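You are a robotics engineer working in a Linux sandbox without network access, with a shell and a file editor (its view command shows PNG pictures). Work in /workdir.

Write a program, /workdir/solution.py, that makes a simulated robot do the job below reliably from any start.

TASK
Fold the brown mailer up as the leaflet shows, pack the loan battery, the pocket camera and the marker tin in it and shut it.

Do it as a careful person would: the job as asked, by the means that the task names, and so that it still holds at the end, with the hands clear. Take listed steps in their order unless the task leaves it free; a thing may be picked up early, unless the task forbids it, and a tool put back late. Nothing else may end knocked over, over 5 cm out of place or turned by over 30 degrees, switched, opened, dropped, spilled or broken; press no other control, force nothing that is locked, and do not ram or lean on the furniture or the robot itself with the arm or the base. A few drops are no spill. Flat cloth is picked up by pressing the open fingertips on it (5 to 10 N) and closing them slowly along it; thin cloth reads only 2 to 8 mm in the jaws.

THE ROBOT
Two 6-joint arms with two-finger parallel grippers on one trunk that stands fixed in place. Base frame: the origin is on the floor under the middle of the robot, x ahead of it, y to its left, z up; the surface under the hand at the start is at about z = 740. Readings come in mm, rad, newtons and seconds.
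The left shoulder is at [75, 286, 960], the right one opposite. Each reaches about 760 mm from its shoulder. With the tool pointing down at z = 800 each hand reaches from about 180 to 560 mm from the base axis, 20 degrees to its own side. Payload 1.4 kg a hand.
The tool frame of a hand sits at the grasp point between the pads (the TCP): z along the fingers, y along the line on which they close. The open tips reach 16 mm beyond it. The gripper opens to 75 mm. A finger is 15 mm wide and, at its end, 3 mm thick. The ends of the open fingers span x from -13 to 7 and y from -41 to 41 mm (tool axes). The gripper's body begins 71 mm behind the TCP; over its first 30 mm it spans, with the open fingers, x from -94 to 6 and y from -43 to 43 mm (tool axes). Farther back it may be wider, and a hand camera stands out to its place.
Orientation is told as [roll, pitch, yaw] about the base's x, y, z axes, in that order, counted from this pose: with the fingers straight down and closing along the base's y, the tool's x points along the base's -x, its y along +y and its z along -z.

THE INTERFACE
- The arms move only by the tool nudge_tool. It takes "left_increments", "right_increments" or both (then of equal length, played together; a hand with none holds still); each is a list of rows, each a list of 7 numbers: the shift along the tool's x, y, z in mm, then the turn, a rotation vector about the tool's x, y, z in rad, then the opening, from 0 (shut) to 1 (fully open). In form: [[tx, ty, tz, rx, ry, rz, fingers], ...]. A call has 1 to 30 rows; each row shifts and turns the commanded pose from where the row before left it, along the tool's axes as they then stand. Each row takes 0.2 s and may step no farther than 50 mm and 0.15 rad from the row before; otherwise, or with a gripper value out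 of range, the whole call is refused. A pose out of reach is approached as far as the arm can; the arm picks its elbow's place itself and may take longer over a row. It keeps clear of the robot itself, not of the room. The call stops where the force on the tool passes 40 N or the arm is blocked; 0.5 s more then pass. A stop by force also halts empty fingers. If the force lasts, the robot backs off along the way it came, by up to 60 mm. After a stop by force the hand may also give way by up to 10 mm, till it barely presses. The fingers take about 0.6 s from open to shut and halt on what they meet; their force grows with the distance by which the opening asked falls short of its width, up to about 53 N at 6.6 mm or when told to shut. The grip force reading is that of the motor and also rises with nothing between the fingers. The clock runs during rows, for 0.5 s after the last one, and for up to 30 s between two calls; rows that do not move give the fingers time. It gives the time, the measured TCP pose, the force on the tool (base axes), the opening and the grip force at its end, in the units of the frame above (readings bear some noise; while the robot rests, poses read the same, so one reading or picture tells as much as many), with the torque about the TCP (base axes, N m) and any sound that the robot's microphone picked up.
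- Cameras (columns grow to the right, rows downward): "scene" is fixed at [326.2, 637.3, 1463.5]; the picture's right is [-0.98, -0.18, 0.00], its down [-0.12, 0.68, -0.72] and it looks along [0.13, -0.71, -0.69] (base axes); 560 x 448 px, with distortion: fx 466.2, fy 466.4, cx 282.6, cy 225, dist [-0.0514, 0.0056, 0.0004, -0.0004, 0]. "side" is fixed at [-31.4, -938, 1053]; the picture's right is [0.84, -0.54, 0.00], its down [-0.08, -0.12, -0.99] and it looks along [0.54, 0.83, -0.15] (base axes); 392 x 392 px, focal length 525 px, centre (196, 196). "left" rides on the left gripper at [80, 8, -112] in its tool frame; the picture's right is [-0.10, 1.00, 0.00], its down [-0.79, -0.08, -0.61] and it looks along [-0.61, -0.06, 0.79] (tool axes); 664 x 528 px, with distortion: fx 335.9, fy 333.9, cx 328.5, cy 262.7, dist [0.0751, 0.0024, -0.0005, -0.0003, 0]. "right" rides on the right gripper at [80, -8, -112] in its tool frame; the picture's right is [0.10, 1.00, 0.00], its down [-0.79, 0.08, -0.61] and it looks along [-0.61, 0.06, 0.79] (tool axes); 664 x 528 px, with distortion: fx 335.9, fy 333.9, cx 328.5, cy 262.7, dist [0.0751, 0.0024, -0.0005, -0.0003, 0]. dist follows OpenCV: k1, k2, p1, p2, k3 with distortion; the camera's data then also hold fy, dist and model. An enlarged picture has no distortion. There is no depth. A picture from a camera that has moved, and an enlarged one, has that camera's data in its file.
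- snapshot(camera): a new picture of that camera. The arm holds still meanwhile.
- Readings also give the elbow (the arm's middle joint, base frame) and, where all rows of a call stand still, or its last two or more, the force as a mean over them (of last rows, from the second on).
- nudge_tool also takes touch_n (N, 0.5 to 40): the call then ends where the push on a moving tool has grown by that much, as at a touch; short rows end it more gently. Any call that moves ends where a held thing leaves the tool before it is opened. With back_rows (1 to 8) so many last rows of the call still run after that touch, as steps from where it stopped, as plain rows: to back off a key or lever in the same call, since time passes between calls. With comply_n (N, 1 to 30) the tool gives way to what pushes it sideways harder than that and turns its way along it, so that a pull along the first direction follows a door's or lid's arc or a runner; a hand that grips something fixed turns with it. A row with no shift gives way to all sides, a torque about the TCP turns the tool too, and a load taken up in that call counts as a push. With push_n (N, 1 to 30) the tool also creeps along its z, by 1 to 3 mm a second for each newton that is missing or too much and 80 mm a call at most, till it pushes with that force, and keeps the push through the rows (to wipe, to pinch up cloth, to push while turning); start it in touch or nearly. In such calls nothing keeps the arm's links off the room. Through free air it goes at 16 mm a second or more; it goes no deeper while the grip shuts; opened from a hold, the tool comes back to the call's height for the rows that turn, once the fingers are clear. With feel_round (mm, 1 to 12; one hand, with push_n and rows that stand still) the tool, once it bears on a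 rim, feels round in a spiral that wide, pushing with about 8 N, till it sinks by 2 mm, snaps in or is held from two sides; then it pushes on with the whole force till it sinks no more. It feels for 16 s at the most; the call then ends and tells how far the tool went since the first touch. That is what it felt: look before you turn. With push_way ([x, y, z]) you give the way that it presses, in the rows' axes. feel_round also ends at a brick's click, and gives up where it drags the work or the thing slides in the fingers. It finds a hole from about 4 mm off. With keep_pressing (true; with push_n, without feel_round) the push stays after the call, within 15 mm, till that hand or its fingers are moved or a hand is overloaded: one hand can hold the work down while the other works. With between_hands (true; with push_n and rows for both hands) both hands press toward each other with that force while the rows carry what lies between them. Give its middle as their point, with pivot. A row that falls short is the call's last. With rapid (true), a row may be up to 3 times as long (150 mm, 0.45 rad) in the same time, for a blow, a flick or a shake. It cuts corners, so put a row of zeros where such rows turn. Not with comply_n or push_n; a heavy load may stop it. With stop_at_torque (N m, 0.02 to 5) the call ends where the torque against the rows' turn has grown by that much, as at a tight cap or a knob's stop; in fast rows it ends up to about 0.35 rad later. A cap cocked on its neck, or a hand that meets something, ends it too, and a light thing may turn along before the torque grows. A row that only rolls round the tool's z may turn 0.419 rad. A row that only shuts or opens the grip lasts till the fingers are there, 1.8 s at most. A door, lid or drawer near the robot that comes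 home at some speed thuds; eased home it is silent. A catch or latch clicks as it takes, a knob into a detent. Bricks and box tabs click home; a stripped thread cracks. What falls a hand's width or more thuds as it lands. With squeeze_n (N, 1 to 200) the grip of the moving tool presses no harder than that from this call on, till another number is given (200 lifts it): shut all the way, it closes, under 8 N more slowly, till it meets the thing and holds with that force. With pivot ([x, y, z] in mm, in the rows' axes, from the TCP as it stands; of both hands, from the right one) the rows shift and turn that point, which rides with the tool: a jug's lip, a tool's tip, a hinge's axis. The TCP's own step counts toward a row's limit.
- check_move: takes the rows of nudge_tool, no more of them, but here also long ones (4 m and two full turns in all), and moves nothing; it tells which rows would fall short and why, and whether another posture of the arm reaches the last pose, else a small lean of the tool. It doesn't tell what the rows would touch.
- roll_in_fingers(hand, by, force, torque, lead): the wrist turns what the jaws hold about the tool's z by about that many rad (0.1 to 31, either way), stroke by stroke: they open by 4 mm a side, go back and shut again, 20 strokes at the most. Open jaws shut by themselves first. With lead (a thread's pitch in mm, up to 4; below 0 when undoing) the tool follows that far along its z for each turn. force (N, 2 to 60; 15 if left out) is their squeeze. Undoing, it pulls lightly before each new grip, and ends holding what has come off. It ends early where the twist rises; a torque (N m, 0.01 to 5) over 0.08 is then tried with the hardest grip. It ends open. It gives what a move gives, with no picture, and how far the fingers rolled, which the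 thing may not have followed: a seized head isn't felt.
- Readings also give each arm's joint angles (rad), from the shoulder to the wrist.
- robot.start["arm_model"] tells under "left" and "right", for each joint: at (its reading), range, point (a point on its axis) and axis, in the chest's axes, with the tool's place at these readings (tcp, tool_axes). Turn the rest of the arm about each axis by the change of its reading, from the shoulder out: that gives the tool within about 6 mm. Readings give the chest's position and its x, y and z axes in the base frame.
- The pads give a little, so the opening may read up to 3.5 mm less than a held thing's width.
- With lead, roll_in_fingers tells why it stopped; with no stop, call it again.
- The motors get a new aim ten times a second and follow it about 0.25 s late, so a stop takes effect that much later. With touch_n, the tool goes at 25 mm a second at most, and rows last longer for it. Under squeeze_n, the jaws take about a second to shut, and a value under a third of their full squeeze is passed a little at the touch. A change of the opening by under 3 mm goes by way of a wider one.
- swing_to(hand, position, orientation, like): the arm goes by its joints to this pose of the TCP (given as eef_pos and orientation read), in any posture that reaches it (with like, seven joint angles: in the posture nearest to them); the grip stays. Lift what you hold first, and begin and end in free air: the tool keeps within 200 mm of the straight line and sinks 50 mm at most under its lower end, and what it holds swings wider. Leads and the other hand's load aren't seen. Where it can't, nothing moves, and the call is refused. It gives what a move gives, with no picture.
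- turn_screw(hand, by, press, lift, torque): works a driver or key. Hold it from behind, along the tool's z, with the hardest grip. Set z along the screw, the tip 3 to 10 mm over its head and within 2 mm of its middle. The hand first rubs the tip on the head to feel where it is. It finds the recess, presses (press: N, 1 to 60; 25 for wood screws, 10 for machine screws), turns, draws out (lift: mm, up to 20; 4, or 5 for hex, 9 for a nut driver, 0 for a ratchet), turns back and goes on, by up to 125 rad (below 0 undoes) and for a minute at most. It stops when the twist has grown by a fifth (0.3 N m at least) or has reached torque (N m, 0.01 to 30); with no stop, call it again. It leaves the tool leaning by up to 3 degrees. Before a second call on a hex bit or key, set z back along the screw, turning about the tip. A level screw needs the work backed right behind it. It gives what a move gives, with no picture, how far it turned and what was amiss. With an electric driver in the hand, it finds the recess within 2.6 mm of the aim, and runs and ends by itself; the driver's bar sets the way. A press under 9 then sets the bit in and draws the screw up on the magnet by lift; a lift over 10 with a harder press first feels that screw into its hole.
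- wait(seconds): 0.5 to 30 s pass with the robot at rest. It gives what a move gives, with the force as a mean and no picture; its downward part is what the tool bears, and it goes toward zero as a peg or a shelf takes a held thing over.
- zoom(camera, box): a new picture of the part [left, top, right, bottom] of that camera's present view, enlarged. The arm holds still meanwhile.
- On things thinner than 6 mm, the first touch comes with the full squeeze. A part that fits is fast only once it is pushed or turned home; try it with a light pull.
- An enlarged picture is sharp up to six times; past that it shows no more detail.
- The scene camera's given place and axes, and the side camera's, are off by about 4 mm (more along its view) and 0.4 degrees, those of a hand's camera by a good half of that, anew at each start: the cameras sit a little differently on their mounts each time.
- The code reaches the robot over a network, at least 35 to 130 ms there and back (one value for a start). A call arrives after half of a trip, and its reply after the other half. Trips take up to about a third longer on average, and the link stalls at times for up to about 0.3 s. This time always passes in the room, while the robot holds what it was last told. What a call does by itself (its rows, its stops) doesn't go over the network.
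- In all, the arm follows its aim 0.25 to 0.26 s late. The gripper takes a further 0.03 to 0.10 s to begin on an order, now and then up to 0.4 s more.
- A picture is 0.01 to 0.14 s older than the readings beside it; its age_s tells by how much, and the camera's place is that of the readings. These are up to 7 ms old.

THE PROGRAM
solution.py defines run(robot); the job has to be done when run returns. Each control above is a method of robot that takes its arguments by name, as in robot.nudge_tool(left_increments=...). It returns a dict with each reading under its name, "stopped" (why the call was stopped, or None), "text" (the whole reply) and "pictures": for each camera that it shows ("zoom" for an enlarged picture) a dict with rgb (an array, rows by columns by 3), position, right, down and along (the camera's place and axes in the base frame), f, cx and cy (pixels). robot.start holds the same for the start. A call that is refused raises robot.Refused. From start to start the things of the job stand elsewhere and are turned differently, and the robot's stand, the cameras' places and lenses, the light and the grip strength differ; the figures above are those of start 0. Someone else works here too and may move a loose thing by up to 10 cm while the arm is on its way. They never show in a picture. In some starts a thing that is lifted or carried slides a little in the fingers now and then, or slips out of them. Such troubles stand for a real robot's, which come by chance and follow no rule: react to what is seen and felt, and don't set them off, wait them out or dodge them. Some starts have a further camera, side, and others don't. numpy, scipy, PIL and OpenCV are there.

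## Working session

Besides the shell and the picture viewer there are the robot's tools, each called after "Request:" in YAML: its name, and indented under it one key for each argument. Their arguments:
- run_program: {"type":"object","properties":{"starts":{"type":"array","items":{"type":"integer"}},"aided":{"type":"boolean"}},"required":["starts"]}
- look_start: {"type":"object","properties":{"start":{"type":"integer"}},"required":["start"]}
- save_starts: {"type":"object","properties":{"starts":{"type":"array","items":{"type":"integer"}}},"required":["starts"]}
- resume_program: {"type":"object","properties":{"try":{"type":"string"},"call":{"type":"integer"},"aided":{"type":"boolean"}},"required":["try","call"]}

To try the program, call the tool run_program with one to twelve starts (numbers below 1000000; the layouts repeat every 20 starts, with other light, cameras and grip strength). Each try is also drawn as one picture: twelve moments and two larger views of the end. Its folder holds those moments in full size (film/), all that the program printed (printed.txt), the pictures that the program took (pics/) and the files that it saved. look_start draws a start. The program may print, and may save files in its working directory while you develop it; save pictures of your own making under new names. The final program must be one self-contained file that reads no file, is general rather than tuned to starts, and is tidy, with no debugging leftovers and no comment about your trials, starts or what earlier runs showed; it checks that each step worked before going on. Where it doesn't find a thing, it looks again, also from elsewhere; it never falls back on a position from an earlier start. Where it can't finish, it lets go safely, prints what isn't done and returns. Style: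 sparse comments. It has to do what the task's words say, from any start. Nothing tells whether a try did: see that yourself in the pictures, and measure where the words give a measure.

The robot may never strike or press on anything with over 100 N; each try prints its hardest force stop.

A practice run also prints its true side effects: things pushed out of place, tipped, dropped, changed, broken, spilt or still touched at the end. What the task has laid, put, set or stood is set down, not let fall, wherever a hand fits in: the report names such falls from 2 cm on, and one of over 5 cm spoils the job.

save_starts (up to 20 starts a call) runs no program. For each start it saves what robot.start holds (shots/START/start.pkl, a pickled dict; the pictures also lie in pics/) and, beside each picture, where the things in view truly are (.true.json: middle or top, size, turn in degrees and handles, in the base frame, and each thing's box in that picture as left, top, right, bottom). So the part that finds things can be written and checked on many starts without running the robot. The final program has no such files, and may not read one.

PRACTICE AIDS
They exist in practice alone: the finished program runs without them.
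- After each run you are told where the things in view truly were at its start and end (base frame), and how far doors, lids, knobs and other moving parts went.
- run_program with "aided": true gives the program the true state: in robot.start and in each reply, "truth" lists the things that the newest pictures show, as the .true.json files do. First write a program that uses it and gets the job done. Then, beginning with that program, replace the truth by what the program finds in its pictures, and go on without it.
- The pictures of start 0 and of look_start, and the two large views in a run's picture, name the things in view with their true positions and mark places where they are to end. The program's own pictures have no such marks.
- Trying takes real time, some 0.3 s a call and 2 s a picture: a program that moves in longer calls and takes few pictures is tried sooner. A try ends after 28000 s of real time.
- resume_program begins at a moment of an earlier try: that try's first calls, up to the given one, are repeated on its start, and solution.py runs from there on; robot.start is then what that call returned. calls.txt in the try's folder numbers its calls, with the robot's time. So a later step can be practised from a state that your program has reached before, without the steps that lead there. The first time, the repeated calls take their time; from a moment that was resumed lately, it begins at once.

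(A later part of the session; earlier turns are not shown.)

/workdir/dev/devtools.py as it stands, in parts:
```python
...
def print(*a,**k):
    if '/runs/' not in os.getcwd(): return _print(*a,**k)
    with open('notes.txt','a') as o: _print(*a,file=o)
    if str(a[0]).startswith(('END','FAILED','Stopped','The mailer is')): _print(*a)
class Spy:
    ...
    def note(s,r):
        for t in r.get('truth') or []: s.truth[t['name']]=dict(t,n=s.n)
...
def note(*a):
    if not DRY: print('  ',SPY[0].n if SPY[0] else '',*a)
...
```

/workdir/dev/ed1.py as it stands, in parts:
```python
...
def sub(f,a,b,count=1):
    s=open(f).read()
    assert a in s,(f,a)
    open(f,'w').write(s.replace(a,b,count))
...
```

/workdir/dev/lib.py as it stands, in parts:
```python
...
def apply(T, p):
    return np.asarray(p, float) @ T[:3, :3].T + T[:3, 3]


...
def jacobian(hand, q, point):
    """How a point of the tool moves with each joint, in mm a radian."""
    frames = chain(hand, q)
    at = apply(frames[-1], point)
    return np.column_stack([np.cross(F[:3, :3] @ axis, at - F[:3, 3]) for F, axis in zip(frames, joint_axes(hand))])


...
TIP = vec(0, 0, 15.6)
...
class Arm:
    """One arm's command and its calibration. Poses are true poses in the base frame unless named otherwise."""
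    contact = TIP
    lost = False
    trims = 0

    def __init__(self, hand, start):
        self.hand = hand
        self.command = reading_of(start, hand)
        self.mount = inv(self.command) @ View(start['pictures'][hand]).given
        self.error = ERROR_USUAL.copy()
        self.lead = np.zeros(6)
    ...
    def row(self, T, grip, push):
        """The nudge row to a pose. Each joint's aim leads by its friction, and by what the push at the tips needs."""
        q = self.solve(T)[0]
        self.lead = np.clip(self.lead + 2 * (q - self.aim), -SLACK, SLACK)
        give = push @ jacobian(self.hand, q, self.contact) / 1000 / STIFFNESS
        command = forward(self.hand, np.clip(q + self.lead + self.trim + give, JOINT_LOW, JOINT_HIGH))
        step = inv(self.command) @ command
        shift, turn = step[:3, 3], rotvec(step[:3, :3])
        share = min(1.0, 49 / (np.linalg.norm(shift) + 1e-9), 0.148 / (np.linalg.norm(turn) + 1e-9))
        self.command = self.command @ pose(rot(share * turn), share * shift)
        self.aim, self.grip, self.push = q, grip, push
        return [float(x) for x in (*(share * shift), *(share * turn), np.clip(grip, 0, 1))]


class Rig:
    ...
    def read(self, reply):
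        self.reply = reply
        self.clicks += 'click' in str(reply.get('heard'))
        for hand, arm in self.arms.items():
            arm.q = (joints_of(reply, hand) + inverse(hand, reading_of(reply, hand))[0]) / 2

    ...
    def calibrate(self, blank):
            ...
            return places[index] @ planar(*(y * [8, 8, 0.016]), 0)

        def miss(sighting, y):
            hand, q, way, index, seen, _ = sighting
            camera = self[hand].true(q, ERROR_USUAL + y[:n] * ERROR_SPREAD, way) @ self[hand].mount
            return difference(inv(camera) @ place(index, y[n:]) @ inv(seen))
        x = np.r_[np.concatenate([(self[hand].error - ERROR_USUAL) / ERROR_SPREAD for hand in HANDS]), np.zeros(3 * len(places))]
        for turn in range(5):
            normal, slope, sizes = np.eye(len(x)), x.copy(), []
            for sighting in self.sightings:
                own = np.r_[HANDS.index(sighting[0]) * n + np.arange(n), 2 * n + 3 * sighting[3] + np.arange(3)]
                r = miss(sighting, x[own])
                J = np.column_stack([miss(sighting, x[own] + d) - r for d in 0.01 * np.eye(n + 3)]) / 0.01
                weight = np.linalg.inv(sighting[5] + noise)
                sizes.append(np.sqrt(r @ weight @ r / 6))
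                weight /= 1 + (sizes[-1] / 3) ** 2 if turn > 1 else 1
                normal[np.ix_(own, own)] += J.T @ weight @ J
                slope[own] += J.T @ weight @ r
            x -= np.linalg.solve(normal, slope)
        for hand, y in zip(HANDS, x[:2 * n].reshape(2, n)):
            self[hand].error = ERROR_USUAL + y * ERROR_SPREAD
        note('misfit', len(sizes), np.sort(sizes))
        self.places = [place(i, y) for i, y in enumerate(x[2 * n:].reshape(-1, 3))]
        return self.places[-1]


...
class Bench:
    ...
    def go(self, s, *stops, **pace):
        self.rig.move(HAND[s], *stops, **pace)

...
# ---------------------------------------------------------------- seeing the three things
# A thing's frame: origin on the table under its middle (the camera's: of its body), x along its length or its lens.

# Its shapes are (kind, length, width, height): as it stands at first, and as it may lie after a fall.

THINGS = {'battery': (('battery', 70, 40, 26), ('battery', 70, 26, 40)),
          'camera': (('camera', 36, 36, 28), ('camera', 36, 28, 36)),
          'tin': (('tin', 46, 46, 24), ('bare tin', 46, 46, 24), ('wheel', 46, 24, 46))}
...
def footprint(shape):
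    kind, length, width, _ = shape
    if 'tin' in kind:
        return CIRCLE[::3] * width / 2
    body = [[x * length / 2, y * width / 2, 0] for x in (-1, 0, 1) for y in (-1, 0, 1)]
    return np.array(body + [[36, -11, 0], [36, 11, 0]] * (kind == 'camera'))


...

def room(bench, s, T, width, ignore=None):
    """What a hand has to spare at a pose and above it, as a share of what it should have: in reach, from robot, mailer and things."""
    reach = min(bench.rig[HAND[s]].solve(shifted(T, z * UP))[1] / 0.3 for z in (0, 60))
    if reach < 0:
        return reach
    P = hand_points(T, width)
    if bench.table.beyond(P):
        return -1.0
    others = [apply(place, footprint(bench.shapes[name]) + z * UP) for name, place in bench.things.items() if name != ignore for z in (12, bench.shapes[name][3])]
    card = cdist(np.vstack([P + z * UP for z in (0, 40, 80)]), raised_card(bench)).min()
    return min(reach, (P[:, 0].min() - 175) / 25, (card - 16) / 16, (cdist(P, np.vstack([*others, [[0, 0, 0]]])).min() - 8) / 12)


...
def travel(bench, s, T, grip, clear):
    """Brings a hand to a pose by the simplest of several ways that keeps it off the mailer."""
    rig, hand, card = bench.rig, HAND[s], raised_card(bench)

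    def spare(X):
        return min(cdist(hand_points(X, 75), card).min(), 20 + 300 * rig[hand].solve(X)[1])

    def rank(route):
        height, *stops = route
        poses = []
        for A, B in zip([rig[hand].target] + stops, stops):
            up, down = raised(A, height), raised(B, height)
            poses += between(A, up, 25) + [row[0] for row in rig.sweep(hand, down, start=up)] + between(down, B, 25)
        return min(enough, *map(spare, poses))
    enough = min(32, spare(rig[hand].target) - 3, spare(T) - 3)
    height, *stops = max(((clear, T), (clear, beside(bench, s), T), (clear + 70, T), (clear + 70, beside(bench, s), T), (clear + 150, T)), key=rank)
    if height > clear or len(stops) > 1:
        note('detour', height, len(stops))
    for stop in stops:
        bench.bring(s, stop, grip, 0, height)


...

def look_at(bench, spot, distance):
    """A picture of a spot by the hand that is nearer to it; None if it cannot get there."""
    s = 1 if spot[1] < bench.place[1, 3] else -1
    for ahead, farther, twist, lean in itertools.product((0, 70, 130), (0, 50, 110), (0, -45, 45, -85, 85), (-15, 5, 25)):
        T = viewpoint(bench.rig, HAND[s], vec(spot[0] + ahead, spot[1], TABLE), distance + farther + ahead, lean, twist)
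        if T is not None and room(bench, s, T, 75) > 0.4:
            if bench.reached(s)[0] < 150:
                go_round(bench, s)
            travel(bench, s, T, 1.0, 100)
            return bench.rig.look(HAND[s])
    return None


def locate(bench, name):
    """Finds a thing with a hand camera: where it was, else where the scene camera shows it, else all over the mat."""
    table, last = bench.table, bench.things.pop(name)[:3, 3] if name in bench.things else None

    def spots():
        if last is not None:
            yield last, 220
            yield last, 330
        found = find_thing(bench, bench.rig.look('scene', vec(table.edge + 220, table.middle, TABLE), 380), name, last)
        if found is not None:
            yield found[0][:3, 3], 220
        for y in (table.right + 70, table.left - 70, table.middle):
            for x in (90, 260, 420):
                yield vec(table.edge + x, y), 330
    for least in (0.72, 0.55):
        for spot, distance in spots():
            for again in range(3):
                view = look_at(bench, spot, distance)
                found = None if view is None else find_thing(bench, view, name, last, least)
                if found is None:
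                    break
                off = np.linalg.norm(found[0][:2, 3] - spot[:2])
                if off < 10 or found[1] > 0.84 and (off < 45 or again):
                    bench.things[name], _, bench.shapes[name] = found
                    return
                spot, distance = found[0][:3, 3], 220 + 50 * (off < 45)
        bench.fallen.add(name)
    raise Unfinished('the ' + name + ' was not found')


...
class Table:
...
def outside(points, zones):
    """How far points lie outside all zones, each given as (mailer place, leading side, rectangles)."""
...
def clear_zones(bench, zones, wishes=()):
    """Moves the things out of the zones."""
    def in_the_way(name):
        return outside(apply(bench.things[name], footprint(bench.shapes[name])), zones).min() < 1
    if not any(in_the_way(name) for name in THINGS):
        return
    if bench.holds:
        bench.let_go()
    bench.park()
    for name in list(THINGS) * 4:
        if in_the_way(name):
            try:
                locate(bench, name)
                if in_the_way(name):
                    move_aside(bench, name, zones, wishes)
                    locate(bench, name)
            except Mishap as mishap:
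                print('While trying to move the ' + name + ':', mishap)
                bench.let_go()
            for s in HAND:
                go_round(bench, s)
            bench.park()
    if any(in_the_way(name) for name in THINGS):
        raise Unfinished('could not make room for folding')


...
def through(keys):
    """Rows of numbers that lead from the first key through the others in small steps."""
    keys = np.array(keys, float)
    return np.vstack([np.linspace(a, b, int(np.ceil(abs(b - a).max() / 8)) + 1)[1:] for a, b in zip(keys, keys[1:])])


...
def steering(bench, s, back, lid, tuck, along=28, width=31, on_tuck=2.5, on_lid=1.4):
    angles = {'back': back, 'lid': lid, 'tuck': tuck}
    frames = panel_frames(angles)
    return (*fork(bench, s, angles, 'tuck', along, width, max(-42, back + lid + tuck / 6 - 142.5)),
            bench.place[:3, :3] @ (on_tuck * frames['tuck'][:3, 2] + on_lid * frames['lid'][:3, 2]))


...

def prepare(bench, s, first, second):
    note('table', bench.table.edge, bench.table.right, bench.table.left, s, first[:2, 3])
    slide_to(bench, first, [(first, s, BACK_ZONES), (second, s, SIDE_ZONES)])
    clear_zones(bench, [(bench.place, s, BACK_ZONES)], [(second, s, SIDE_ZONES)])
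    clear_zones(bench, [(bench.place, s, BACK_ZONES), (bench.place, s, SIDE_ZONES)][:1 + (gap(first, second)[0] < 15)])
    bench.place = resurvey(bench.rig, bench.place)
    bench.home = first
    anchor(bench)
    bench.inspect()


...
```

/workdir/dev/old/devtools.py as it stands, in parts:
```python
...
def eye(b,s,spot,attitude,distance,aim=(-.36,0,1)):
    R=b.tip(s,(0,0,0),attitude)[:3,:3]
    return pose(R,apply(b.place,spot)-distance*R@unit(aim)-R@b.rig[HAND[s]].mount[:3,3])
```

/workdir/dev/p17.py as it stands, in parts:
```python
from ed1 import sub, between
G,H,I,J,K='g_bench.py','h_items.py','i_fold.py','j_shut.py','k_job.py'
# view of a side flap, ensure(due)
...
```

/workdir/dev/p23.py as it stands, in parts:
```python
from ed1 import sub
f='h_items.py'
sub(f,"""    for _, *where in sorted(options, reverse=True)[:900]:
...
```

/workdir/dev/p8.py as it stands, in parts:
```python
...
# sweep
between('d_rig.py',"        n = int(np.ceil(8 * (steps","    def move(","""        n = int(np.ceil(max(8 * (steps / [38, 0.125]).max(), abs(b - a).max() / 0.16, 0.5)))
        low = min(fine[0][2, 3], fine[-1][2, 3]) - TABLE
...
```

```bash
cd /workdir/dev; cat i_fold.py j_shut.py
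```

```text
# ---------------------------------------------------------------- folding

LID_ATTITUDE = (78, 76, -90)
FRONT_ATTITUDE = (45, 38, 45)
EAR_KEYS = {'front': ((-18, 25, 33, -80), (20, 28, 35, -80), (60, 55, 45, -80), (110, 75, 57, -90), (148, 80, 60, -90)),
            'back': ((-18, 95, 48, -90), (45, 75, 50, -90), (100, 58, 57, -90), (148, 50, 58, -90))}
CATCHES = ((30, 2.6), (5, 3.6), (22, 3.0), (-12, 4.0))
ROLL_FROM_RAISED = ((35, 15, 55), (50, 25, 48), (65, 32, 42), (80, 40, 35), (90, 50, 25), (90, 60, 10))
ROLL_FROM_FLAT = ((25, 0, 62), (37, 0, 56), (50, 0, 50), (65, 2, 43), (80, 5, 36), (90, 15, 30), (90, 30, 25), (90, 45, 18),
                  (90, 60, 10))


def rolled(angles, s):
    return angles['top' + MARK[s]] + angles['inner' + MARK[s]]


def hold_flap(bench, s, force=15):
    bench.hold(s, (135, -8), (85, 42, -70), 45, 0.0, force)


def straddle(bench, s):
    """Holds the box with the fingers wide apart, so that it cannot turn."""
    bench.hold(s, (100, 1), (0, 37, 0), 90, 0.92)


def catch_flap(bench, s, v, force):
    """Pushes on a side flap's edge and carries it up by friction, till the crease of the wall top gives."""
    def at(angle, radius):
        out, up = way(angle)
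        return bench.tip(s, (95.7 + radius * out, v, radius * up), (0, 0, 0))

    def press(angle, along, lift=0.0):
        out, up = way(angle)
        return bench.push(s, -along * out - lift * up, 0, lift * out - along * up)
    bench.bring(s, at(0, 115), 0.0, 12)
    bench.go(s, -2 * UP, (at(0, 108.5), press(0, force, -2)), step=12)
    bench.go(s, *[(at(a, r), press(a, f, 0.3)) for a, r, f in ((5, 107, force), (15, 105, force), (22, 103, 2.6), (30, 99, 2.3), (40, 93, 2))],
             step=4)
    bench.go(s, (at(25, 112), FREE), at(25, 135), step=10)
    bench.angles['top' + MARK[s]] = 10


def lift_flap(bench, s, *holder):
    def act():
        bench.hold(-s, *holder)
        bench.catches += 1
        catch_flap(bench, s, *CATCHES[bench.catches % len(CATCHES)])
    bench.ensure('lift a side flap', lambda a: rolled(a, s) > 12, act, {'top' + MARK[s]: (0, 50)}, 12, due=rolled(bench.angles, s) < 20)


def pinch_flap(bench, s):
    """Takes hold of a raised side flap; returns the hand's pose."""
    T = bench.tip(s, (174, 0, 27), (90, 45, -90))
    bench.bring(s, T @ pose(p=[0, 0, -35]), 0.8, 10)
    bench.go(s, T, step=12)
    bench.pinch(s, 50)
    return T


def beside_lid(bench, s):
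    bench.bring(s, bench.tip(s, (155, 152, 32), LID_ATTITUDE), 0.0, 25, 60)


def slip_under_lid(bench, s):
    far = np.interp(bench.place[0, 3], (425, 447), (175, 153))
    bench.go(s, *[bench.tip(s, (u, min(v, far), 32), LID_ATTITUDE) for u, v in ((125, 168), (90, 175), (62, 175))], step=12)


def prop_up(bench, s):
    """One hand tilts the blank about its front edge, so that the other can slip its fingers under the lid."""
    pinch = pinch_flap(bench, s)

    def tilted(angle, back=0.0, lift=0.0):
        turned = about(apply(bench.place, [0, -103, 0]), bench.place[:3, 0] * np.radians(angle)) @ pinch
        return shifted(turned, bench.push(s, 0, -back, lift))
    beside_lid(bench, -s)
    bench.go(s, tilted(29, 10, 10), step=8, turn=0.05)
    show(bench, 'lifted')
    slip_under_lid(bench, -s)
    bench.go(s, tilted(14, 10), tilted(8), step=6, turn=0.04)
    bench.go(s, 0.7, tilted(8) @ pose(p=[0, 0, -60]), step=12)
    show(bench, 'propped')


def under_lid(bench, s, crease, angle, force=0.0):
    """The pose and push with which the fingers turn the lid, and all up to the crease, about that crease."""
    if crease == 'front':
        return bench.behind(s, 'lid', {crease: angle}, (60, 155), LID_ATTITUDE, force, 'front')
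    T, push = bench.behind(s, 'lid', {crease: angle}, (60, np.interp(angle, (60, 110), (158, 136))), LID_ATTITUDE, force)
    return shifted(T, max(0, TABLE + 32 - apply(T, TIP)[2]) * UP), push


def bend_by_lid(bench, s, crease, start, most, end, force, seconds):
    bench.go(s, *[under_lid(bench, s, crease, a, force) for a in range(start, most + 1, 4)], step=13)
    show(bench, crease + ' over')
    bench.rig.wait(seconds)
    bench.go(s, *[under_lid(bench, s, crease, a) for a in np.linspace(most - 8, end, 10)], step=16)


def start_creases(bench, s):
    """Gives the front and the back crease a first bend, so that the walls stand off the table. The fingers stay under the lid."""
    lift_flap(bench, -s, (10, 22), (85, 50, -90))
    prop_up(bench, -s)
    if bench.angles['front'] < 15:
        bench.hold(-s, (-10, -71), (62, 26, 25))
        bend_by_lid(bench, s, 'front', 18, 80, 15, 0.5, 5)
        bench.angles['front'] = 33
    bench.hold(-s, *BASE_HOLD, 50)
    bend_by_lid(bench, s, 'back', 34, 82, 18, 0.9, 3)
    bench.angles.update({'back': 38, 'wing' + MARK[s]: 19})
    bench.holds[s] = 'lid'
    bench.shift(-s, 20, -15, 40)


def raise_back(bench, s):
    if s not in bench.holds and bench.angles['back'] < 30:
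        start_creases(bench, s)
    hold_flap(bench, -s)
    if s not in bench.holds:
        beside_lid(bench, s)
        slip_under_lid(bench, s)
    bend_by_lid(bench, s, 'back', min(70, int(bench.angles['back'])), 160, 72, 0.9, 25)
    bench.angles.update(back=88, lid=6)
    bench.shift(s, 120, 0, 0)


def through(keys):
    """Rows of numbers that lead from the first key through the others in small steps."""
    keys = np.array(keys, float)
    return np.vstack([np.linspace(a, b, int(np.ceil(abs(b - a).max() / 8)) + 1)[1:] for a, b in zip(keys, keys[1:])])


def swing(bench, s, panel, spot, keys, force=0.0, step=8):
    """Follows a panel round its crease with the shut fingers. Keys are (angle, heading, lean, twist)."""
    bench.go(s, *[bench.behind(s, panel, {**bench.angles, panel: angle}, spot, attitude, force) for angle, *attitude in through(keys)], step=step)


def raise_front(bench, s, u=-80):
    """Takes the front wall up by its edge, then over by its face."""
    bench.hold(-s, (122, 15), (55, 44, -55), 45)
    start = min(bench.angles['front'], 62)
    points = apply(inv(bench.place) @ bench.tip(s, (u, 0, 0), FRONT_ATTITUDE), FINGERS)
    rise = min(17.0, 51.7 * way(start)[1] - 6)
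    ahead = points[abs(points[:, 2] - rise) < 2, 1].max()

    def at(angle, radius, press=0.0, lift=0.0):
        out, up = way(angle)
        return (bench.tip(s, (u, -51 - radius * out - ahead, radius * up - rise), FRONT_ATTITUDE),
                bench.push(s, 0, press * out + lift * up, lift * out - press * up))
    bench.bring(s, at(start - 2, 68)[0], 0.0, 20)
    bench.go(s, at(start, 51.7, 1.2, 0.2), *[at(a, 51.7, 0.8, 1.2) for a in np.arange(start + 8, 71, 8)], step=6)
    swing(bench, s, 'front', (u, -92), ((70, *FRONT_ATTITUDE), (160, *FRONT_ATTITUDE)), 2.6, 6)
    show(bench, 'front over')
    bench.rig.wait(25)
    swing(bench, s, 'front', (u, -92), ((160, *FRONT_ATTITUDE), (70, *FRONT_ATTITUDE)), 0, 14)
    bench.angles['front'] = 88


def bend_wing(bench, s, goal):
    """Pinches a wing and turns it to an angle, from where it springs part of the way back."""
    name, lid = 'wing' + MARK[s], panel_frames(bench.angles)['lid']
    start = max(bench.angles[name], -5)

    def at(angle, radius=13):
        out, up = way(angle)
        return bench.tip(s, apply(lid, [87.4 + radius * out, 150, CARD / 2 + radius * up]), (90 - angle, 66 if goal > 0 else 52, 0), (-2, 0, 15.6))
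    bench.bring(s, at(start, 58), 0.7, 10)
    bench.go(s, at(start), step=15)
    bench.pinch(s)
    bench.go(s, *[at(a) for a in np.linspace(start, goal, 8)])
    end = bench.angles[name] = start + 0.6 * (goal - start)
    bench.go(s, at(end), 0.25, at(end, 62))


def fold_ear(bench, s, wall):
    straddle(bench, -s)
    panel, keys = wall + ' ear' + MARK[s], EAR_KEYS[wall]
    spot = (129, 65 if wall == 'back' else -65)
    first = bench.behind(s, panel, {**bench.angles, panel: keys[0][0]}, spot, keys[0][1:])[0]
    bench.bring(s, shifted(first, bench.push(s, 45, 0, 8)), 0.0, 20, 70)
    bench.go(s, first, step=12)
    swing(bench, s, panel, spot, keys, 0.4)
    show(bench, panel + ' over')
    bench.rig.wait(8)
    swing(bench, s, panel, spot, (keys[-1], keys[-2], (80, *keys[-2][1:])))
    bench.angles[panel] = 85
    bench.shift(s, 55, 0, 25)


def square_wall(bench, s, wall):
    """Pushes the front or the back wall upright."""
    straddle(bench, -s)
    panel, spot, attitude = ('front', (55, -92), FRONT_ATTITUDE) if wall == 'front' else ('lid', (55, 125), LID_ATTITUDE)
    first = bench.behind(s, panel, {wall: min(66, bench.angles[wall] - 12)}, spot, attitude)[0]
    aside = shifted(first, bench.push(s, 120, 0, 0) if wall == 'back' else 45 * UP)
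    bench.bring(s, aside, 0.0, 0, 90)
    bench.go(s, first)
    bench.go(s, *[bench.behind(s, panel, {wall: a}, spot, attitude, f) for a, f in ((80, 0.4), (88, 1.0), (94, 1.6))], step=4)
    show(bench, wall + ' pushed')
    bench.rig.wait(4)
    bench.go(s, (first, FREE), aside, step=15)
    bench.angles[wall] = 86


def on_side(outer, turned, radius, off=0.0):
    """A point at some distance along the inner wall and off its outer face, and that face's normal."""
    F = panel_frames({'outer+': outer, 'top+': min(turned, 90), 'inner+': max(turned - 90, 0)})['inner+']
    return apply(F, [152.6 + radius, -8, CARD / 2 - off]), -F[:3, 2]


def astride(outward):
    return 0, 35, 0, outward


BASE_HOLD = ((42, -3), (60, 35, 5))


def raise_side(bench, s):
    """Pinches the inner wall and pulls the outer wall up by it."""
    def at(outer, turned):
        return bench.tip(s, on_side(outer, turned, 32)[0], astride(90 - outer - turned))
    if bench.angles['outer' + MARK[s]] < 10:
        lift_flap(bench, s, *BASE_HOLD)
    bench.hold(-s, *BASE_HOLD)
    start = max(0, bench.angles['outer' + MARK[s]] - 5)
    bench.bring(s, at(start, 45 - start * 0.4) @ pose(p=[0, 0, -35]), 0.7, 10)
    bench.go(s, at(start, 45 - start * 0.4), step=12)
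    bench.pinch(s)
    bench.go(s, *[at(a, 45 - a * 0.4) for a in np.linspace(start, 90, 10)], step=8)
    show(bench, 'raised')
    bench.go(s, at(70, 15), at(55, 20), step=10)
    bench.go(s, 0.5, at(55, 20) @ pose(p=[0, 0, -45]))
    bench.angles['outer' + MARK[s]] = 40


def rolling(bench, s, outer, turned, outward, spare=None, force=1.3):
    point, normal = on_side(outer, turned, np.interp(turned, (30, 60), (36, 31)), 1.5 if spare else 3.5)
    width = 0 if spare is None else max(0, (96.5 + spare - point[0]) / way(outward)[0])
    return (bench.tip(s, point, astride(outward), (0, width / 2 + 1.2, 15.6)), width / 75,
            bench.push(s, *(-force * normal - [0.4, 0, 0])))


def roll_side(bench, s, keys):
    """The leading finger rolls the inner wall over, the other comes down outside; the jaws shut and draw the tab home."""
    rig, hand = bench.rig, HAND[s]
    bench.go(s, *[rolling(bench, s, *k) for k in keys], step=7)
    show(bench, 'over')
    bench.go(s, rolling(bench, s, 90, 62, 10, 20), step=3)
    bench.go(s, rolling(bench, s, 90, 66, 27, 20), rolling(bench, s, 90, 78, 26, 4, 1.6), step=3, turn=0.06)
    show(bench, 'astride', hand)
    bench.go(s, *[rolling(bench, s, 90, turned, outward, 3.5, 2.0)
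                  for turned, outward in ((90, 22), (105, 16), (120, 11), (133, 7), (146, 4), (158, 2))], step=5)
    show(bench, 'down', hand)
    shut, clicks = bench.tip(s, (93.5, -5, 19), astride(0)), rig.clicks
    rig.play({hand: rig.line(hand, (shut, 0.12, FREE), step=3) + [(shut, 0.0, FREE)] * 8}, squeeze_n=50)
    for pull in (0, 6, 10):
        if rig.width(hand) > 8:
            rig.play({hand: [(shut, 0.0, pull * UP)] * 8})
    show(bench, 'shut %.1f %s' % (rig.width(hand), bench.reached(s)), hand)
    rig.play({hand: [(shut, 0.0, -f * UP) for f in (0, 0, 0, 4, 8, 11, 14, 16, 18, 18)]}, squeeze_n=8)
    show(bench, 'drawn %.1f %s' % (rig.width(hand), bench.reached(s)), hand)
    bench.go(s, (bench.tip(s, (93.5, -5, bench.reached(s)[2]), astride(0)), FREE), 0.25)
    bench.shift(s, 0, -12, 60)
    bench.angles.update({'outer' + MARK[s]: 80, 'top' + MARK[s]: 80, 'inner' + MARK[s]: 80})
    if rig.clicks > clicks:
        locked(bench, s)


def locked(bench, s):
    names = [name + MARK[s] for name in ('outer', 'top', 'inner', 'front ear', 'back ear')]
    bench.angles.update(dict.fromkeys(names, 90.0))
    bench.locked += names


def clamp(bench, s, v=-18, height=32, lean=46, press=8):
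    """Holds the box by a finished side wall."""
    if bench.holds.get(s) != height:
        bench.bring(s, bench.tip(s, (93.5, v, height), (0, lean, 0)), 0.35, 72 - height)
        bench.rig.grasp(HAND[s], 25)
        bench.go(s, -press * UP)
        bench.holds[s] = height


def unclamp(bench, s):
    if s in bench.holds:
        bench.go(s, FREE, 0.3)
        bench.shift(s, 0, -12, 60)


def roll_raised_side(bench, s):
    bench.bring(s, shifted(rolling(bench, s, *ROLL_FROM_RAISED[0])[0], bench.push(s, 25, 0, -3)), 0.0, 25, 60)
    roll_side(bench, s, ROLL_FROM_RAISED)


def first_side(bench, s):
    outer = 'outer' + MARK[s]
    bench.ensure('raise the first side wall', lambda a: a[outer] > 28, lambda: raise_side(bench, s), side_ranges(s, 70, 60))
    bench.hold(-s, *BASE_HOLD)
    roll_raised_side(bench, s)


def second_side(bench, s):
    """The other hand tilts the box by its finished wall, so that the fingers get under the flat flap."""
    clamp(bench, -s, -5, 16, 35, 16)
    if bench.angles['outer' + MARK[s]] > 35:
        return roll_raised_side(bench, s)
    flat, first = bench.rig[HAND[-s]].target, rolling(bench, s, 16, 0, 66)[0]
    bench.bring(s, shifted(first, bench.push(s, 50, 0, 0)), 0.0, 20, 80)
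    bench.go(-s, FREE, about(apply(bench.place, [-96.5 * s, 0, 0]), -s * bench.place[:3, 1] * np.radians(13)) @ flat, turn=0.04)
    show(bench, 'tilted')
    bench.go(s, first, step=12)
    bench.go(-s, flat, -16 * UP, turn=0.04)
    show(bench, 'under')
    roll_side(bench, s, ROLL_FROM_FLAT)


def side_ranges(s, outer, turned):
    return {'outer' + MARK[s]: (0, outer), 'top' + MARK[s]: (0, turned)}


def fold_back(bench, s):
    wing = 'wing' + MARK[s]
    bench.ensure('start the front and back creases', lambda a: a['front'] > 14 and a['back'] > 22, lambda: start_creases(bench, s),
                 {'front': (0, 60), 'back': (0, 70), wing: (0, 50), 'top' + MARK[-s]: (0, 50)}, 4)
    bench.ensure('raise the back wall', lambda a: a['back'] > 78, lambda: raise_back(bench, s), {'back': (20, 110), wing: (0, 50)})


def straighten_wing(bench, s):
    straddle(bench, -s)
    bend_wing(bench, s, -14)


def fold_front_and_ears(bench, s):
    wing = 'wing' + MARK[s]
    bench.ensure('raise the front wall', lambda a: a['front'] > 78, lambda: raise_front(bench, s), {'front': (0, 115)})
    bench.angles[wing] = np.clip(bench.angles[wing], 12, 24)
    bench.ensure('straighten the wing', lambda a: a[wing] < 9, lambda: straighten_wing(bench, s), {wing: (-25, 50)}, 2, False)
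    for side in (s, -s):
        for wall in ('front', 'back'):
            ear = wall + ' ear' + MARK[side]
            bench.ensure(f'fold the {HAND[side]} {wall} ear', lambda a: a[ear] > 70, lambda: fold_ear(bench, side, wall),
                         {wall: (65, 105), ear: (0, 120)})
        if side == s:
            straddle(bench, s)
            bench.shift(-s, 0, -40, 70)
    for wall in ('front', 'back'):
        bench.ensure(f'square the {wall} wall', lambda a: a[wall] > 85, lambda: square_wall(bench, -s, wall), {wall: (65, 105)}, 2, False)
    bench.shift(s, 0, -40, 70)
    bench.inspect()


def fold_sides(bench, s):
    for side, act in ((-s, first_side), (s, second_side)):
        outer = 'outer' + MARK[side]
        bench.ensure(f'lock the {HAND[side]} side wall', lambda a: outer in bench.locked, lambda: act(bench, side),
                     side_ranges(side, 95, 180), 5, False)
        if bench.angles[outer] < 82 or rolled(bench.angles, side) < 165:
            raise Unfinished(f'could not lock the {HAND[side]} side wall')
        locked(bench, side)
        if side == -s:
            bench.shift(s, 25, -8, 50)
            bench.shift(s, 65, -4, 30)
    unclamp(bench, -s)


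# ---------------------------------------------------------------- shutting

def fold_tuck(bench, s):
    """Pinches the tuck flap by its corner and turns it forward; the lid is leant back, so that the wrist can follow."""
    def at(lid, tuck, push):
        F = bench.place @ panel_frames({**bench.angles, 'lid': lid, 'tuck': tuck})['tuck']
        R = F[:3, :3] @ tool_axes([-s * 0.94, -0.34, 0], [0, -1, 0])
        return pose(R, apply(F, [s * 68, 224, CARD / 2]) - R @ TIP), bench.push(s, 0, push, 0)
    start, most, end = (bench.angles['lid'], min(bench.angles['tuck'], 58), 0), (-24, 107, 1.0), (-6, 62, 0)
    clamp(bench, -s)
    bench.bring(s, at(*start)[0] @ pose(p=[0, 0, -45]), 0.7, 0)
    bench.go(s, at(*start), step=15)
    bench.pinch(s)
    bench.go(s, *[at(*row) for row in through((start, most))])
    show(bench, 'tuck over')
    bench.rig.wait(8)
    bench.go(s, *[at(*row) for row in through((most, end))])
    bench.go(s, 0.2, at(*end)[0] @ pose(p=[0, 0, -60]))
    bench.angles.update(lid=-5, tuck=58)


def open_lid(bench, s):
    """Pushes a lid that has sunk back by its tuck flap, so far that it springs to upright."""
    def at(lid, force=0.0):
        return bench.behind(s, 'tuck', {**bench.angles, 'lid': lid, 'tuck': 52}, (60, 220), LID_ATTITUDE, force, face=1)
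    lid = bench.angles['lid']
    weigh_down(bench, -s)
    first, far = at(lid + 10)[0], -6 - 0.55 * lid
    bench.bring(s, shifted(first, bench.push(s, 60, 0, 0)), 0.0, 0, 130)
    bench.go(s, first, step=12)
    bench.go(s, *[at(a, 0.5) for a in np.linspace(lid, far, 10)], step=10)
    show(bench, 'lid back')
    bench.rig.wait(5)
    bench.go(s, *[at(a) for a in np.linspace(far, 18, 5)], step=12)
    bench.shift(s, 70, 0, 0)
    bench.angles['lid'] = 5


def start_wing(bench, s):
    clamp(bench, -s)
    bend_wing(bench, s, 70)


def fold_wing(bench, s):
    """The leading finger takes the wing round, the other passes behind the lid, and the jaws press the fold."""
    rig, hand, name = bench.rig, HAND[s], 'wing' + MARK[s]
    bench.ensure('start a wing', lambda a: a[name] > 22, lambda: start_wing(bench, s), {name: (-20, 70)})
    clamp(bench, -s)
    lid = panel_frames(bench.angles)['lid']

    def at(angle, radius, off, force=0.0, open_to=None):
        out, up = way(angle)
        point = apply(lid, [87.4 + radius * out + off * up, 143, radius * up - off * out])
        width = 0 if open_to is None else radius * up - off * out + open_to
        return (bench.tip(s, point, (90, 66, 0), (-2, width / 2 + 1.2, 15.6)), width / 75,
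                bench.push(s, *(force * lid[:3, :3] @ [-up, 0, out])))
    bench.bring(s, shifted(at(0, 65, 6)[0], bench.push(s, 0, -15, 0)), 0.0, 0, 90)
    bench.go(s, at(0, 60, 8), at(5, 33, 6), step=15)
    bench.go(s, *[at(a, 30, 2, 0.9) for a in (25, 40, 55)], step=7)
    bench.go(s, *[at(a, 29, 2, 1.3, 14) for a in (70, 85, 100, 115, 130)], step=6)
    shut = bench.tip(s, apply(lid, [62, 143, 4]), (90, 66, 0), (-2, 0, 15.6))
    rig.play({hand: rig.line(hand, at(140, 30, 2, 1.0, 9), (shut, 0.1, FREE), step=4) + [(shut, 0.0, FREE)] * 5}, squeeze_n=12)
    show(bench, 'wing shut %.1f' % rig.width(hand))
    doubled = rig.width(hand) > 2.5
    bench.go(s, at(130, 30, 2, 0, 10), at(105, 36, 3, 0, 10), at(80, 40, 6, 0, 10), step=8)
    bench.shift(s, 45, 0, 15)
    bench.angles[name] = 94 if doubled else 20


def weigh_down(bench, s):
    """Holds the box by the front end of a side wall, out of the lid's way."""
    if bench.holds.get(s) != 'corner':
        bench.bring(s, bench.tip(s, (91, -41, 55), (88, 57, -90), (0, -2.4, 15.6)), 0.0, 20, 100)
        bench.go(s, -8 * UP)
        note('corner', bench.reached(s, (0, -2.4, 15.6)))
        bench.holds[s] = 'corner'


def fork(bench, s, angles, panel, along, width, lean):
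    """The open fingers stand astride the lid's front edge: one tip bears on the tuck flap or the lid, so far from that edge.
    They lean forward with the arm, and back by a twist of the wrist."""
    side = 1 if panel == 'tuck' else -1
    point = apply(panel_frames({**bench.angles, **angles})[panel], [20 * -s, 202.2 + side * along, 0])
    twist = np.degrees(np.arctan(1.44 * np.tan(np.radians(min(lean - 8, 0)))))
    R = bench.place[:3, :3] @ rot([np.radians(max(lean, 8)), 0, 0]) @ leaning(90 + s * 90, 44, s * twist)
    return pose(R, apply(bench.place, point) - R @ [6, s * side * width / 2, 15.6]), width / 75


def steering(bench, s, back, lid, tuck, along=28, width=31, on_tuck=2.5, on_lid=1.4):
    angles = {'back': back, 'lid': lid, 'tuck': tuck}
    frames = panel_frames(angles)
    return (*fork(bench, s, angles, 'tuck', along, width, max(-42, back + lid + tuck / 6 - 142.5)),
            bench.place[:3, :3] @ (on_tuck * frames['tuck'][:3, 2] + on_lid * frames['lid'][:3, 2]))


def lid_profile(bench, s):
    """The angles of lid and tuck flap, from their outline in the picture of the hand that steers them."""
    view = bench.rig.look(HAND[s])
    points = apply(view.place, [(x, y, 100) for x in range(-60, 90, 3) for y in range(-72, 0, 3)])
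    rgb = view.colours(view.project(points[None]))[0]
    votes = np.where(is_card(rgb), 1, -1.0 * (is_mat(rgb) | (rgb.max(1) > 110)))

    def fit(angles):
        frames = stacked(bench.place, {**bench.angles, 'back': 91, 'lid': angles[0], 'tuck': angles[1]})
        return votes @ np.isfinite(first_hits(frames, view.place[:3, 3], points))
    lid, tuck = max(itertools.product(range(10, 81, 6), range(40, 131, 10)), key=fit)
    return max(itertools.product(range(lid - 6, lid + 7, 2), range(tuck - 12, tuck + 13, 3)), key=fit)


def catch_fold(bench, s):
    """Slides the fingers over the fold of the tuck flap and closes them on it; one drives the lid on while the other bends the flap."""
    back, lid = bench.angles['back'], bench.angles['lid']
    first = steering(bench, s, back, lid, 36, 34, 70)[0]
    bench.bring(s, shifted(first, bench.push(s, 125, 0, 0)), 70 / 75, 0, 130)
    bench.go(s, first, step=15)
    keys = ((back, lid, 36, 34, 70, 0, 0), (back, lid + 4, 68, 35, 60, 0.4, 0), (back + 1, lid + 13, 73, 33, 48, 0.7, 0.2),
            (91, max(14, lid + 13), 78, 30, 45, 1.0, 0.7), (91, 30, 90, 30, 41, 1.6, 1.2), (91, 42, 108, 28, 32, 2.5, 1.4))
    for pair in zip(keys, keys[1:]):
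        bench.go(s, *[steering(bench, s, *row) for row in through(pair)], step=8)
        show(bench, 'bent %d %d' % pair[1][1:3])


def lower_lid(bench, s):
    """One finger lowers the lid while the other keeps the tuck flap inside the front wall. Bent much farther, it would not hold."""
    rig, hand = bench.rig, HAND[s]
    lid, trim = 42, np.zeros(3)
    for _ in range(11):
        T, *rest = steering(bench, s, 91, lid, 112)
        bench.go(s, (shifted(T, trim), *rest), step=4)
        miss = (T - rig[hand].pose)[:3, 3] * [1, 0, 1]
        show(bench, 'steered %d %s %s %.1f' % (lid, miss, trim, rig.width(hand)))
        if rig.width(hand) > 36 or np.linalg.norm(miss) > 17 or lid == 48 and sum(lid_profile(bench, s)) < 138:
            break
        trim = np.clip(trim + 0.7 * miss, -16, 16)
        if lid == 72:
            return True
        if lid != 54 or np.linalg.norm(miss) < 2.5:
            lid += 6
    return False


def tuck_in(bench, s):
    def on_lid(lid, force, width=50, lean=10):
        return *fork(bench, s, {'back': 91, 'lid': lid}, 'lid', 28, width, lean), -force * UP
    weigh_down(bench, -s)
    catch_fold(bench, s)
    if not lower_lid(bench, s):
        now = bench.rig[HAND[s]].pose
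        bench.go(s, (now, FREE), 0.9, shifted(now, 100 * UP), step=10)
        bench.angles['lid'] = 20
        raise Mishap('the lid does not follow the fingers')
    bench.go(s, on_lid(74, 2, 35, 24), on_lid(76, 2), step=4)
    bench.angles.update(back=91, lid=76, tuck=97)
    show(bench, 'entered, opened')
    lift_off(bench, -s)
    bench.go(s, *[on_lid(a, f) for a, f in ((82, 3), (87, 4), (90, 6), (91, 9))], step=3)
    hold_shut(bench, s)


def lift_off(bench, s):
    if bench.holds.get(s) == 'corner':
        bench.shift(s, 12, 0, 12, step=8)
        bench.shift(s, 40, 0, 30)


def lid_gap(bench):
    """Looks along the box from both sides: how far the lid's front corner stands above the far wall, in mm."""
    gaps = []
    for s in HAND:
        bench.watch(s, (80, 51))
        view = bench.rig.look(HAND[s])
        column = [(-87 * s, v, z) for v in (-44, -40) for z in range(52, 76)]
        gaps.append(is_card(view.colours(view.project(apply(bench.place, column)[None]))).sum() / 2 - 4.5)
    note('gaps', gaps)
    return min(gaps)


def hold_shut(bench, s):
    """Keeps the lid down till its crease has taken a set, and gives it time to show whether it stays."""
    bench.angles.update(back=91, lid=90, tuck=90)
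    show(bench, 'pressed')
    bench.rig.wait(30)
    bench.shift(s, 0, 0, 45, step=5)
    show(bench, 'released')
    bench.rig.wait(10)
    if lid_gap(bench) > 6:
        bench.angles.update(lid=55, tuck=48)


def press_lid(bench, s):
    def at(lid, force=0.0):
        return bench.behind(s, 'lid', {**bench.angles, 'back': 91, 'lid': lid}, (10, 186), (60, 35, 0), force)
    bench.bring(s, at(min(bench.angles['lid'], 84) - 6)[0], 0.0, 15, 130)
    bench.go(s, *[at(a, f) for a, f in ((82, 2), (87, 3), (90, 6), (91, 9))], step=3)
    hold_shut(bench, s)


def fold_wings(bench, s):
    for side in (s, -s):
        name = 'wing' + MARK[side]
        bench.ensure(f'fold the {HAND[side]} wing', lambda a: a[name] > 88, lambda: fold_wing(bench, side), {name: (0, 125)})
        if side == s:
            unclamp(bench, -s)
            bench.inspect()


def shut_lid(bench, s):
    for _ in range(4):
        if bench.angles['lid'] < 68:
            bench.ensure('open the lid again', lambda a: a['lid'] < 17, lambda: open_lid(bench, s), {'lid': (-15, 60), 'tuck': (0, 70)})
            bench.ensure('fold the tuck flap', lambda a: a['tuck'] > 35, lambda: fold_tuck(bench, s), {'lid': (-20, 25), 'tuck': (0, 70)}, due=True)
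            unclamp(bench, -s)
            bench.inspect()
            bench.ensure('tuck the flap in', lambda a: a['lid'] > 68, lambda: tuck_in(bench, s), {'lid': (0, 95), 'tuck': (30, 110)}, 1, False)
        bench.ensure('press the lid shut', lambda a: a['lid'] < 68 or lid_gap(bench) < 3.5, lambda: press_lid(bench, s), {'lid': (40, 95)})
        if bench.angles['lid'] >= 68:
            return
    raise Unfinished('could not tuck the flap in')
```

```bash
cd /workdir/dev; cat ed1.py; mkdir -p bak23; cp [a-k]_*.py bak23/
cat > p24.py <<'EOF'
from ed1 import sub
sub('h_items.py',"""    if height > clear or len(stops) > 1:
        note('detour', height, len(stops))
""","")
sub('h_items.py',"def look_at(bench, spot, distance):","def look_at(bench, name, spot, distance):")
sub('h_items.py',"A picture of a spot by the hand that is nearer to it; None if it cannot get there.","A picture of a spot where a thing may be, by the hand that is nearer to it; None if it cannot get there.")
sub('h_items.py',"room(bench, s, T, 75) > 0.4","room(bench, s, T, 75, name) > 0.4")
sub('h_items.py',"bench.things.pop(name)[:3, 3] if","bench.things[name][:3, 3].copy() if")
sub('h_items.py',"look_at(bench, spot, distance)\n                found","look_at(bench, name, spot, distance)\n                found")
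sub('h_items.py',"def room(bench, s, T, width, ignore=None):","def room(bench, s, T, width, ignore):")
sub('h_items.py',"""    def in_the_way(name):
        return outside(apply(bench.things[name], footprint(bench.shapes[name])), zones).min() < 1
""","""    def in_the_way(name, margin=1):
        return outside(apply(bench.things[name], footprint(bench.shapes[name])), zones).min() < margin
""")
sub('h_items.py',"""    if any(in_the_way(name) for name in THINGS):
        raise""","""    if any(in_the_way(name, -18) for name in THINGS):
        raise""")
sub('h_items.py',"""along its length or its lens.

# Its shapes""","""along its length or its lens.
# Its shapes""")
sub('d_rig.py',"normal, slope, sizes = np.eye(len(x)), x.copy(), []","normal, slope = np.eye(len(x)), x.copy()")
sub('d_rig.py',"""                sizes.append(np.sqrt(r @ weight @ r / 6))
                weight /= 1 + (sizes[-1] / 3) ** 2 if turn > 1 else 1
""","""                if turn > 1:
                    weight /= 1 + r @ weight @ r / 54
""")
sub('d_rig.py',"        note('misfit', len(sizes), np.sort(sizes))\n","")
sub('d_rig.py',"    contact = TIP\n","")
sub('d_rig.py',"jacobian(self.hand, q, self.contact)","jacobian(self.hand, q, TIP)")
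sub('j_shut.py',"""    for pair in zip(keys, keys[1:]):
        bench.go(s, *[steering(bench, s, *row) for row in through(pair)], step=8)
""","""    for pair in zip(keys, keys[1:]):
        bench.go(s, *[steering(bench, s, *row) for row in through(pair)], step=8)
""")
sub('k_job.py',"def prepare(bench, s, first, second):","def prepare(bench, s, first, second):")
EOF
python3 p24.py; grep -n "\.contact" *.py | head
cat > build.py <<'EOF'
import sys,glob,re
parts=sorted(glob.glob('/workdir/dev/[a-k]_*.py'))
src=''.join(open(p).read() for p in parts)
open('/workdir/dev/lib.py','w').write(src)
if len(sys.argv)>1:
    if sys.argv[1]=='final':
        src=open('/workdir/dev/head.txt').read()+''.join(l for l in src.splitlines(True) if not re.match(r'\s*(show|note|anchor)\(',l))
        open('/workdir/solution.py','w').write(src)
    else: open('/workdir/solution.py','w').write(src+'\n'+open('/workdir/dev/devtools.py').read()+'\n'+open('/workdir/dev/'+sys.argv[1]).read())
EOF
cat > head.txt <<'EOF'
"""Folds the mailer, packs the battery, the camera and the tin in it, and shuts it.

The arms are calibrated on the flat blank. A model of the card's panels is fitted to the pictures after each fold,
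and a fold that has not taken is made again.
"""
EOF
cat > lint.py <<'EOF'
import ast,builtins,symtable,re,collections
src=open('/workdir/solution.py').read(); tree=ast.parse(src)
top=symtable.symtable(src,'s','exec'); G={s.get_name() for s in top.get_symbols() if s.is_assigned() or s.is_imported() or s.is_namespace()}
def walk(t):
    for s in t.get_symbols():
        if s.is_global() and s.get_name() not in G and not hasattr(builtins,s.get_name()): print('UNDEF',t.get_name(),s.get_name())
    for c in t.get_children(): walk(c)
walk(top)
loads=collections.Counter([n.id for n in ast.walk(tree) if isinstance(n,ast.Name) and isinstance(n.ctx,ast.Load)])
attrs=collections.Counter([n.attr for n in ast.walk(tree) if isinstance(n,ast.Attribute) and isinstance(n.ctx,ast.Load)])
for g in G:
    if not loads[g]: print('UNUSED global',g)
for n in ast.walk(tree):
    if isinstance(n,ast.ClassDef):
        for f in n.body:
            if isinstance(f,ast.FunctionDef) and not attrs[f.name] and f.name[:2]!='__': print('UNUSED method',f.name)
    if isinstance(n,ast.Attribute) and isinstance(n.ctx,ast.Store) and not attrs[n.attr]: print('UNUSED attr',n.attr)
    if isinstance(n,ast.FunctionDef):
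        L={x.id for x in ast.walk(n) if isinstance(x,ast.Name) and isinstance(x.ctx,ast.Load)}
        S={x.id for x in ast.walk(n) if isinstance(x,ast.Name) and isinstance(x.ctx,ast.Store)}|{a.arg for a in n.args.args}
        if S-L-{'_','self'}: print('UNUSED local',n.name,S-L-{'_','self'})
print(len(src.splitlines()),'lines; longest',max(map(len,src.splitlines())), [i+1 for i,l in enumerate(src.splitlines()) if len(l)>140])
EOF
python3 build.py final; python3 lint.py; grep -n "truth\|open(\|stash\|pickle" ../solution.py
```

```text
import re
def sub(f,a,b,count=1):
    s=open(f).read()
    assert a in s,(f,a)
    open(f,'w').write(s.replace(a,b,count))
def between(f,a,b,new):
    s=open(f).read(); i=s.index(a); j=s.index(b,i) if b else len(s)
    open(f,'w').write(s[:i]+new+s[j:])
lib.py:466:        give = push @ jacobian(self.hand, q, self.contact) / 1000 / STIFFNESS
p24.py:31:sub('d_rig.py',"jacobian(self.hand, q, self.contact)","jacobian(self.hand, q, TIP)")
x4.py:18:            arm.contact=vec(0,-g*W/2*bias,15.6)
x4.py:22:            arm.contact=vec(0,-g*L/2,15.6); piv=O-D*back+CARD*UP
x4.py:26:            rig.move(h,FREE,W/75); arm.contact=TIP
UNUSED global run
UNUSED method on_plane
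UNUSED method force
2377 lines; longest 162 [1083, 1322, 1346, 1472, 1552, 1564, 1586, 1589, 1668, 1763, 1793, 2183, 2186, 2340]
```

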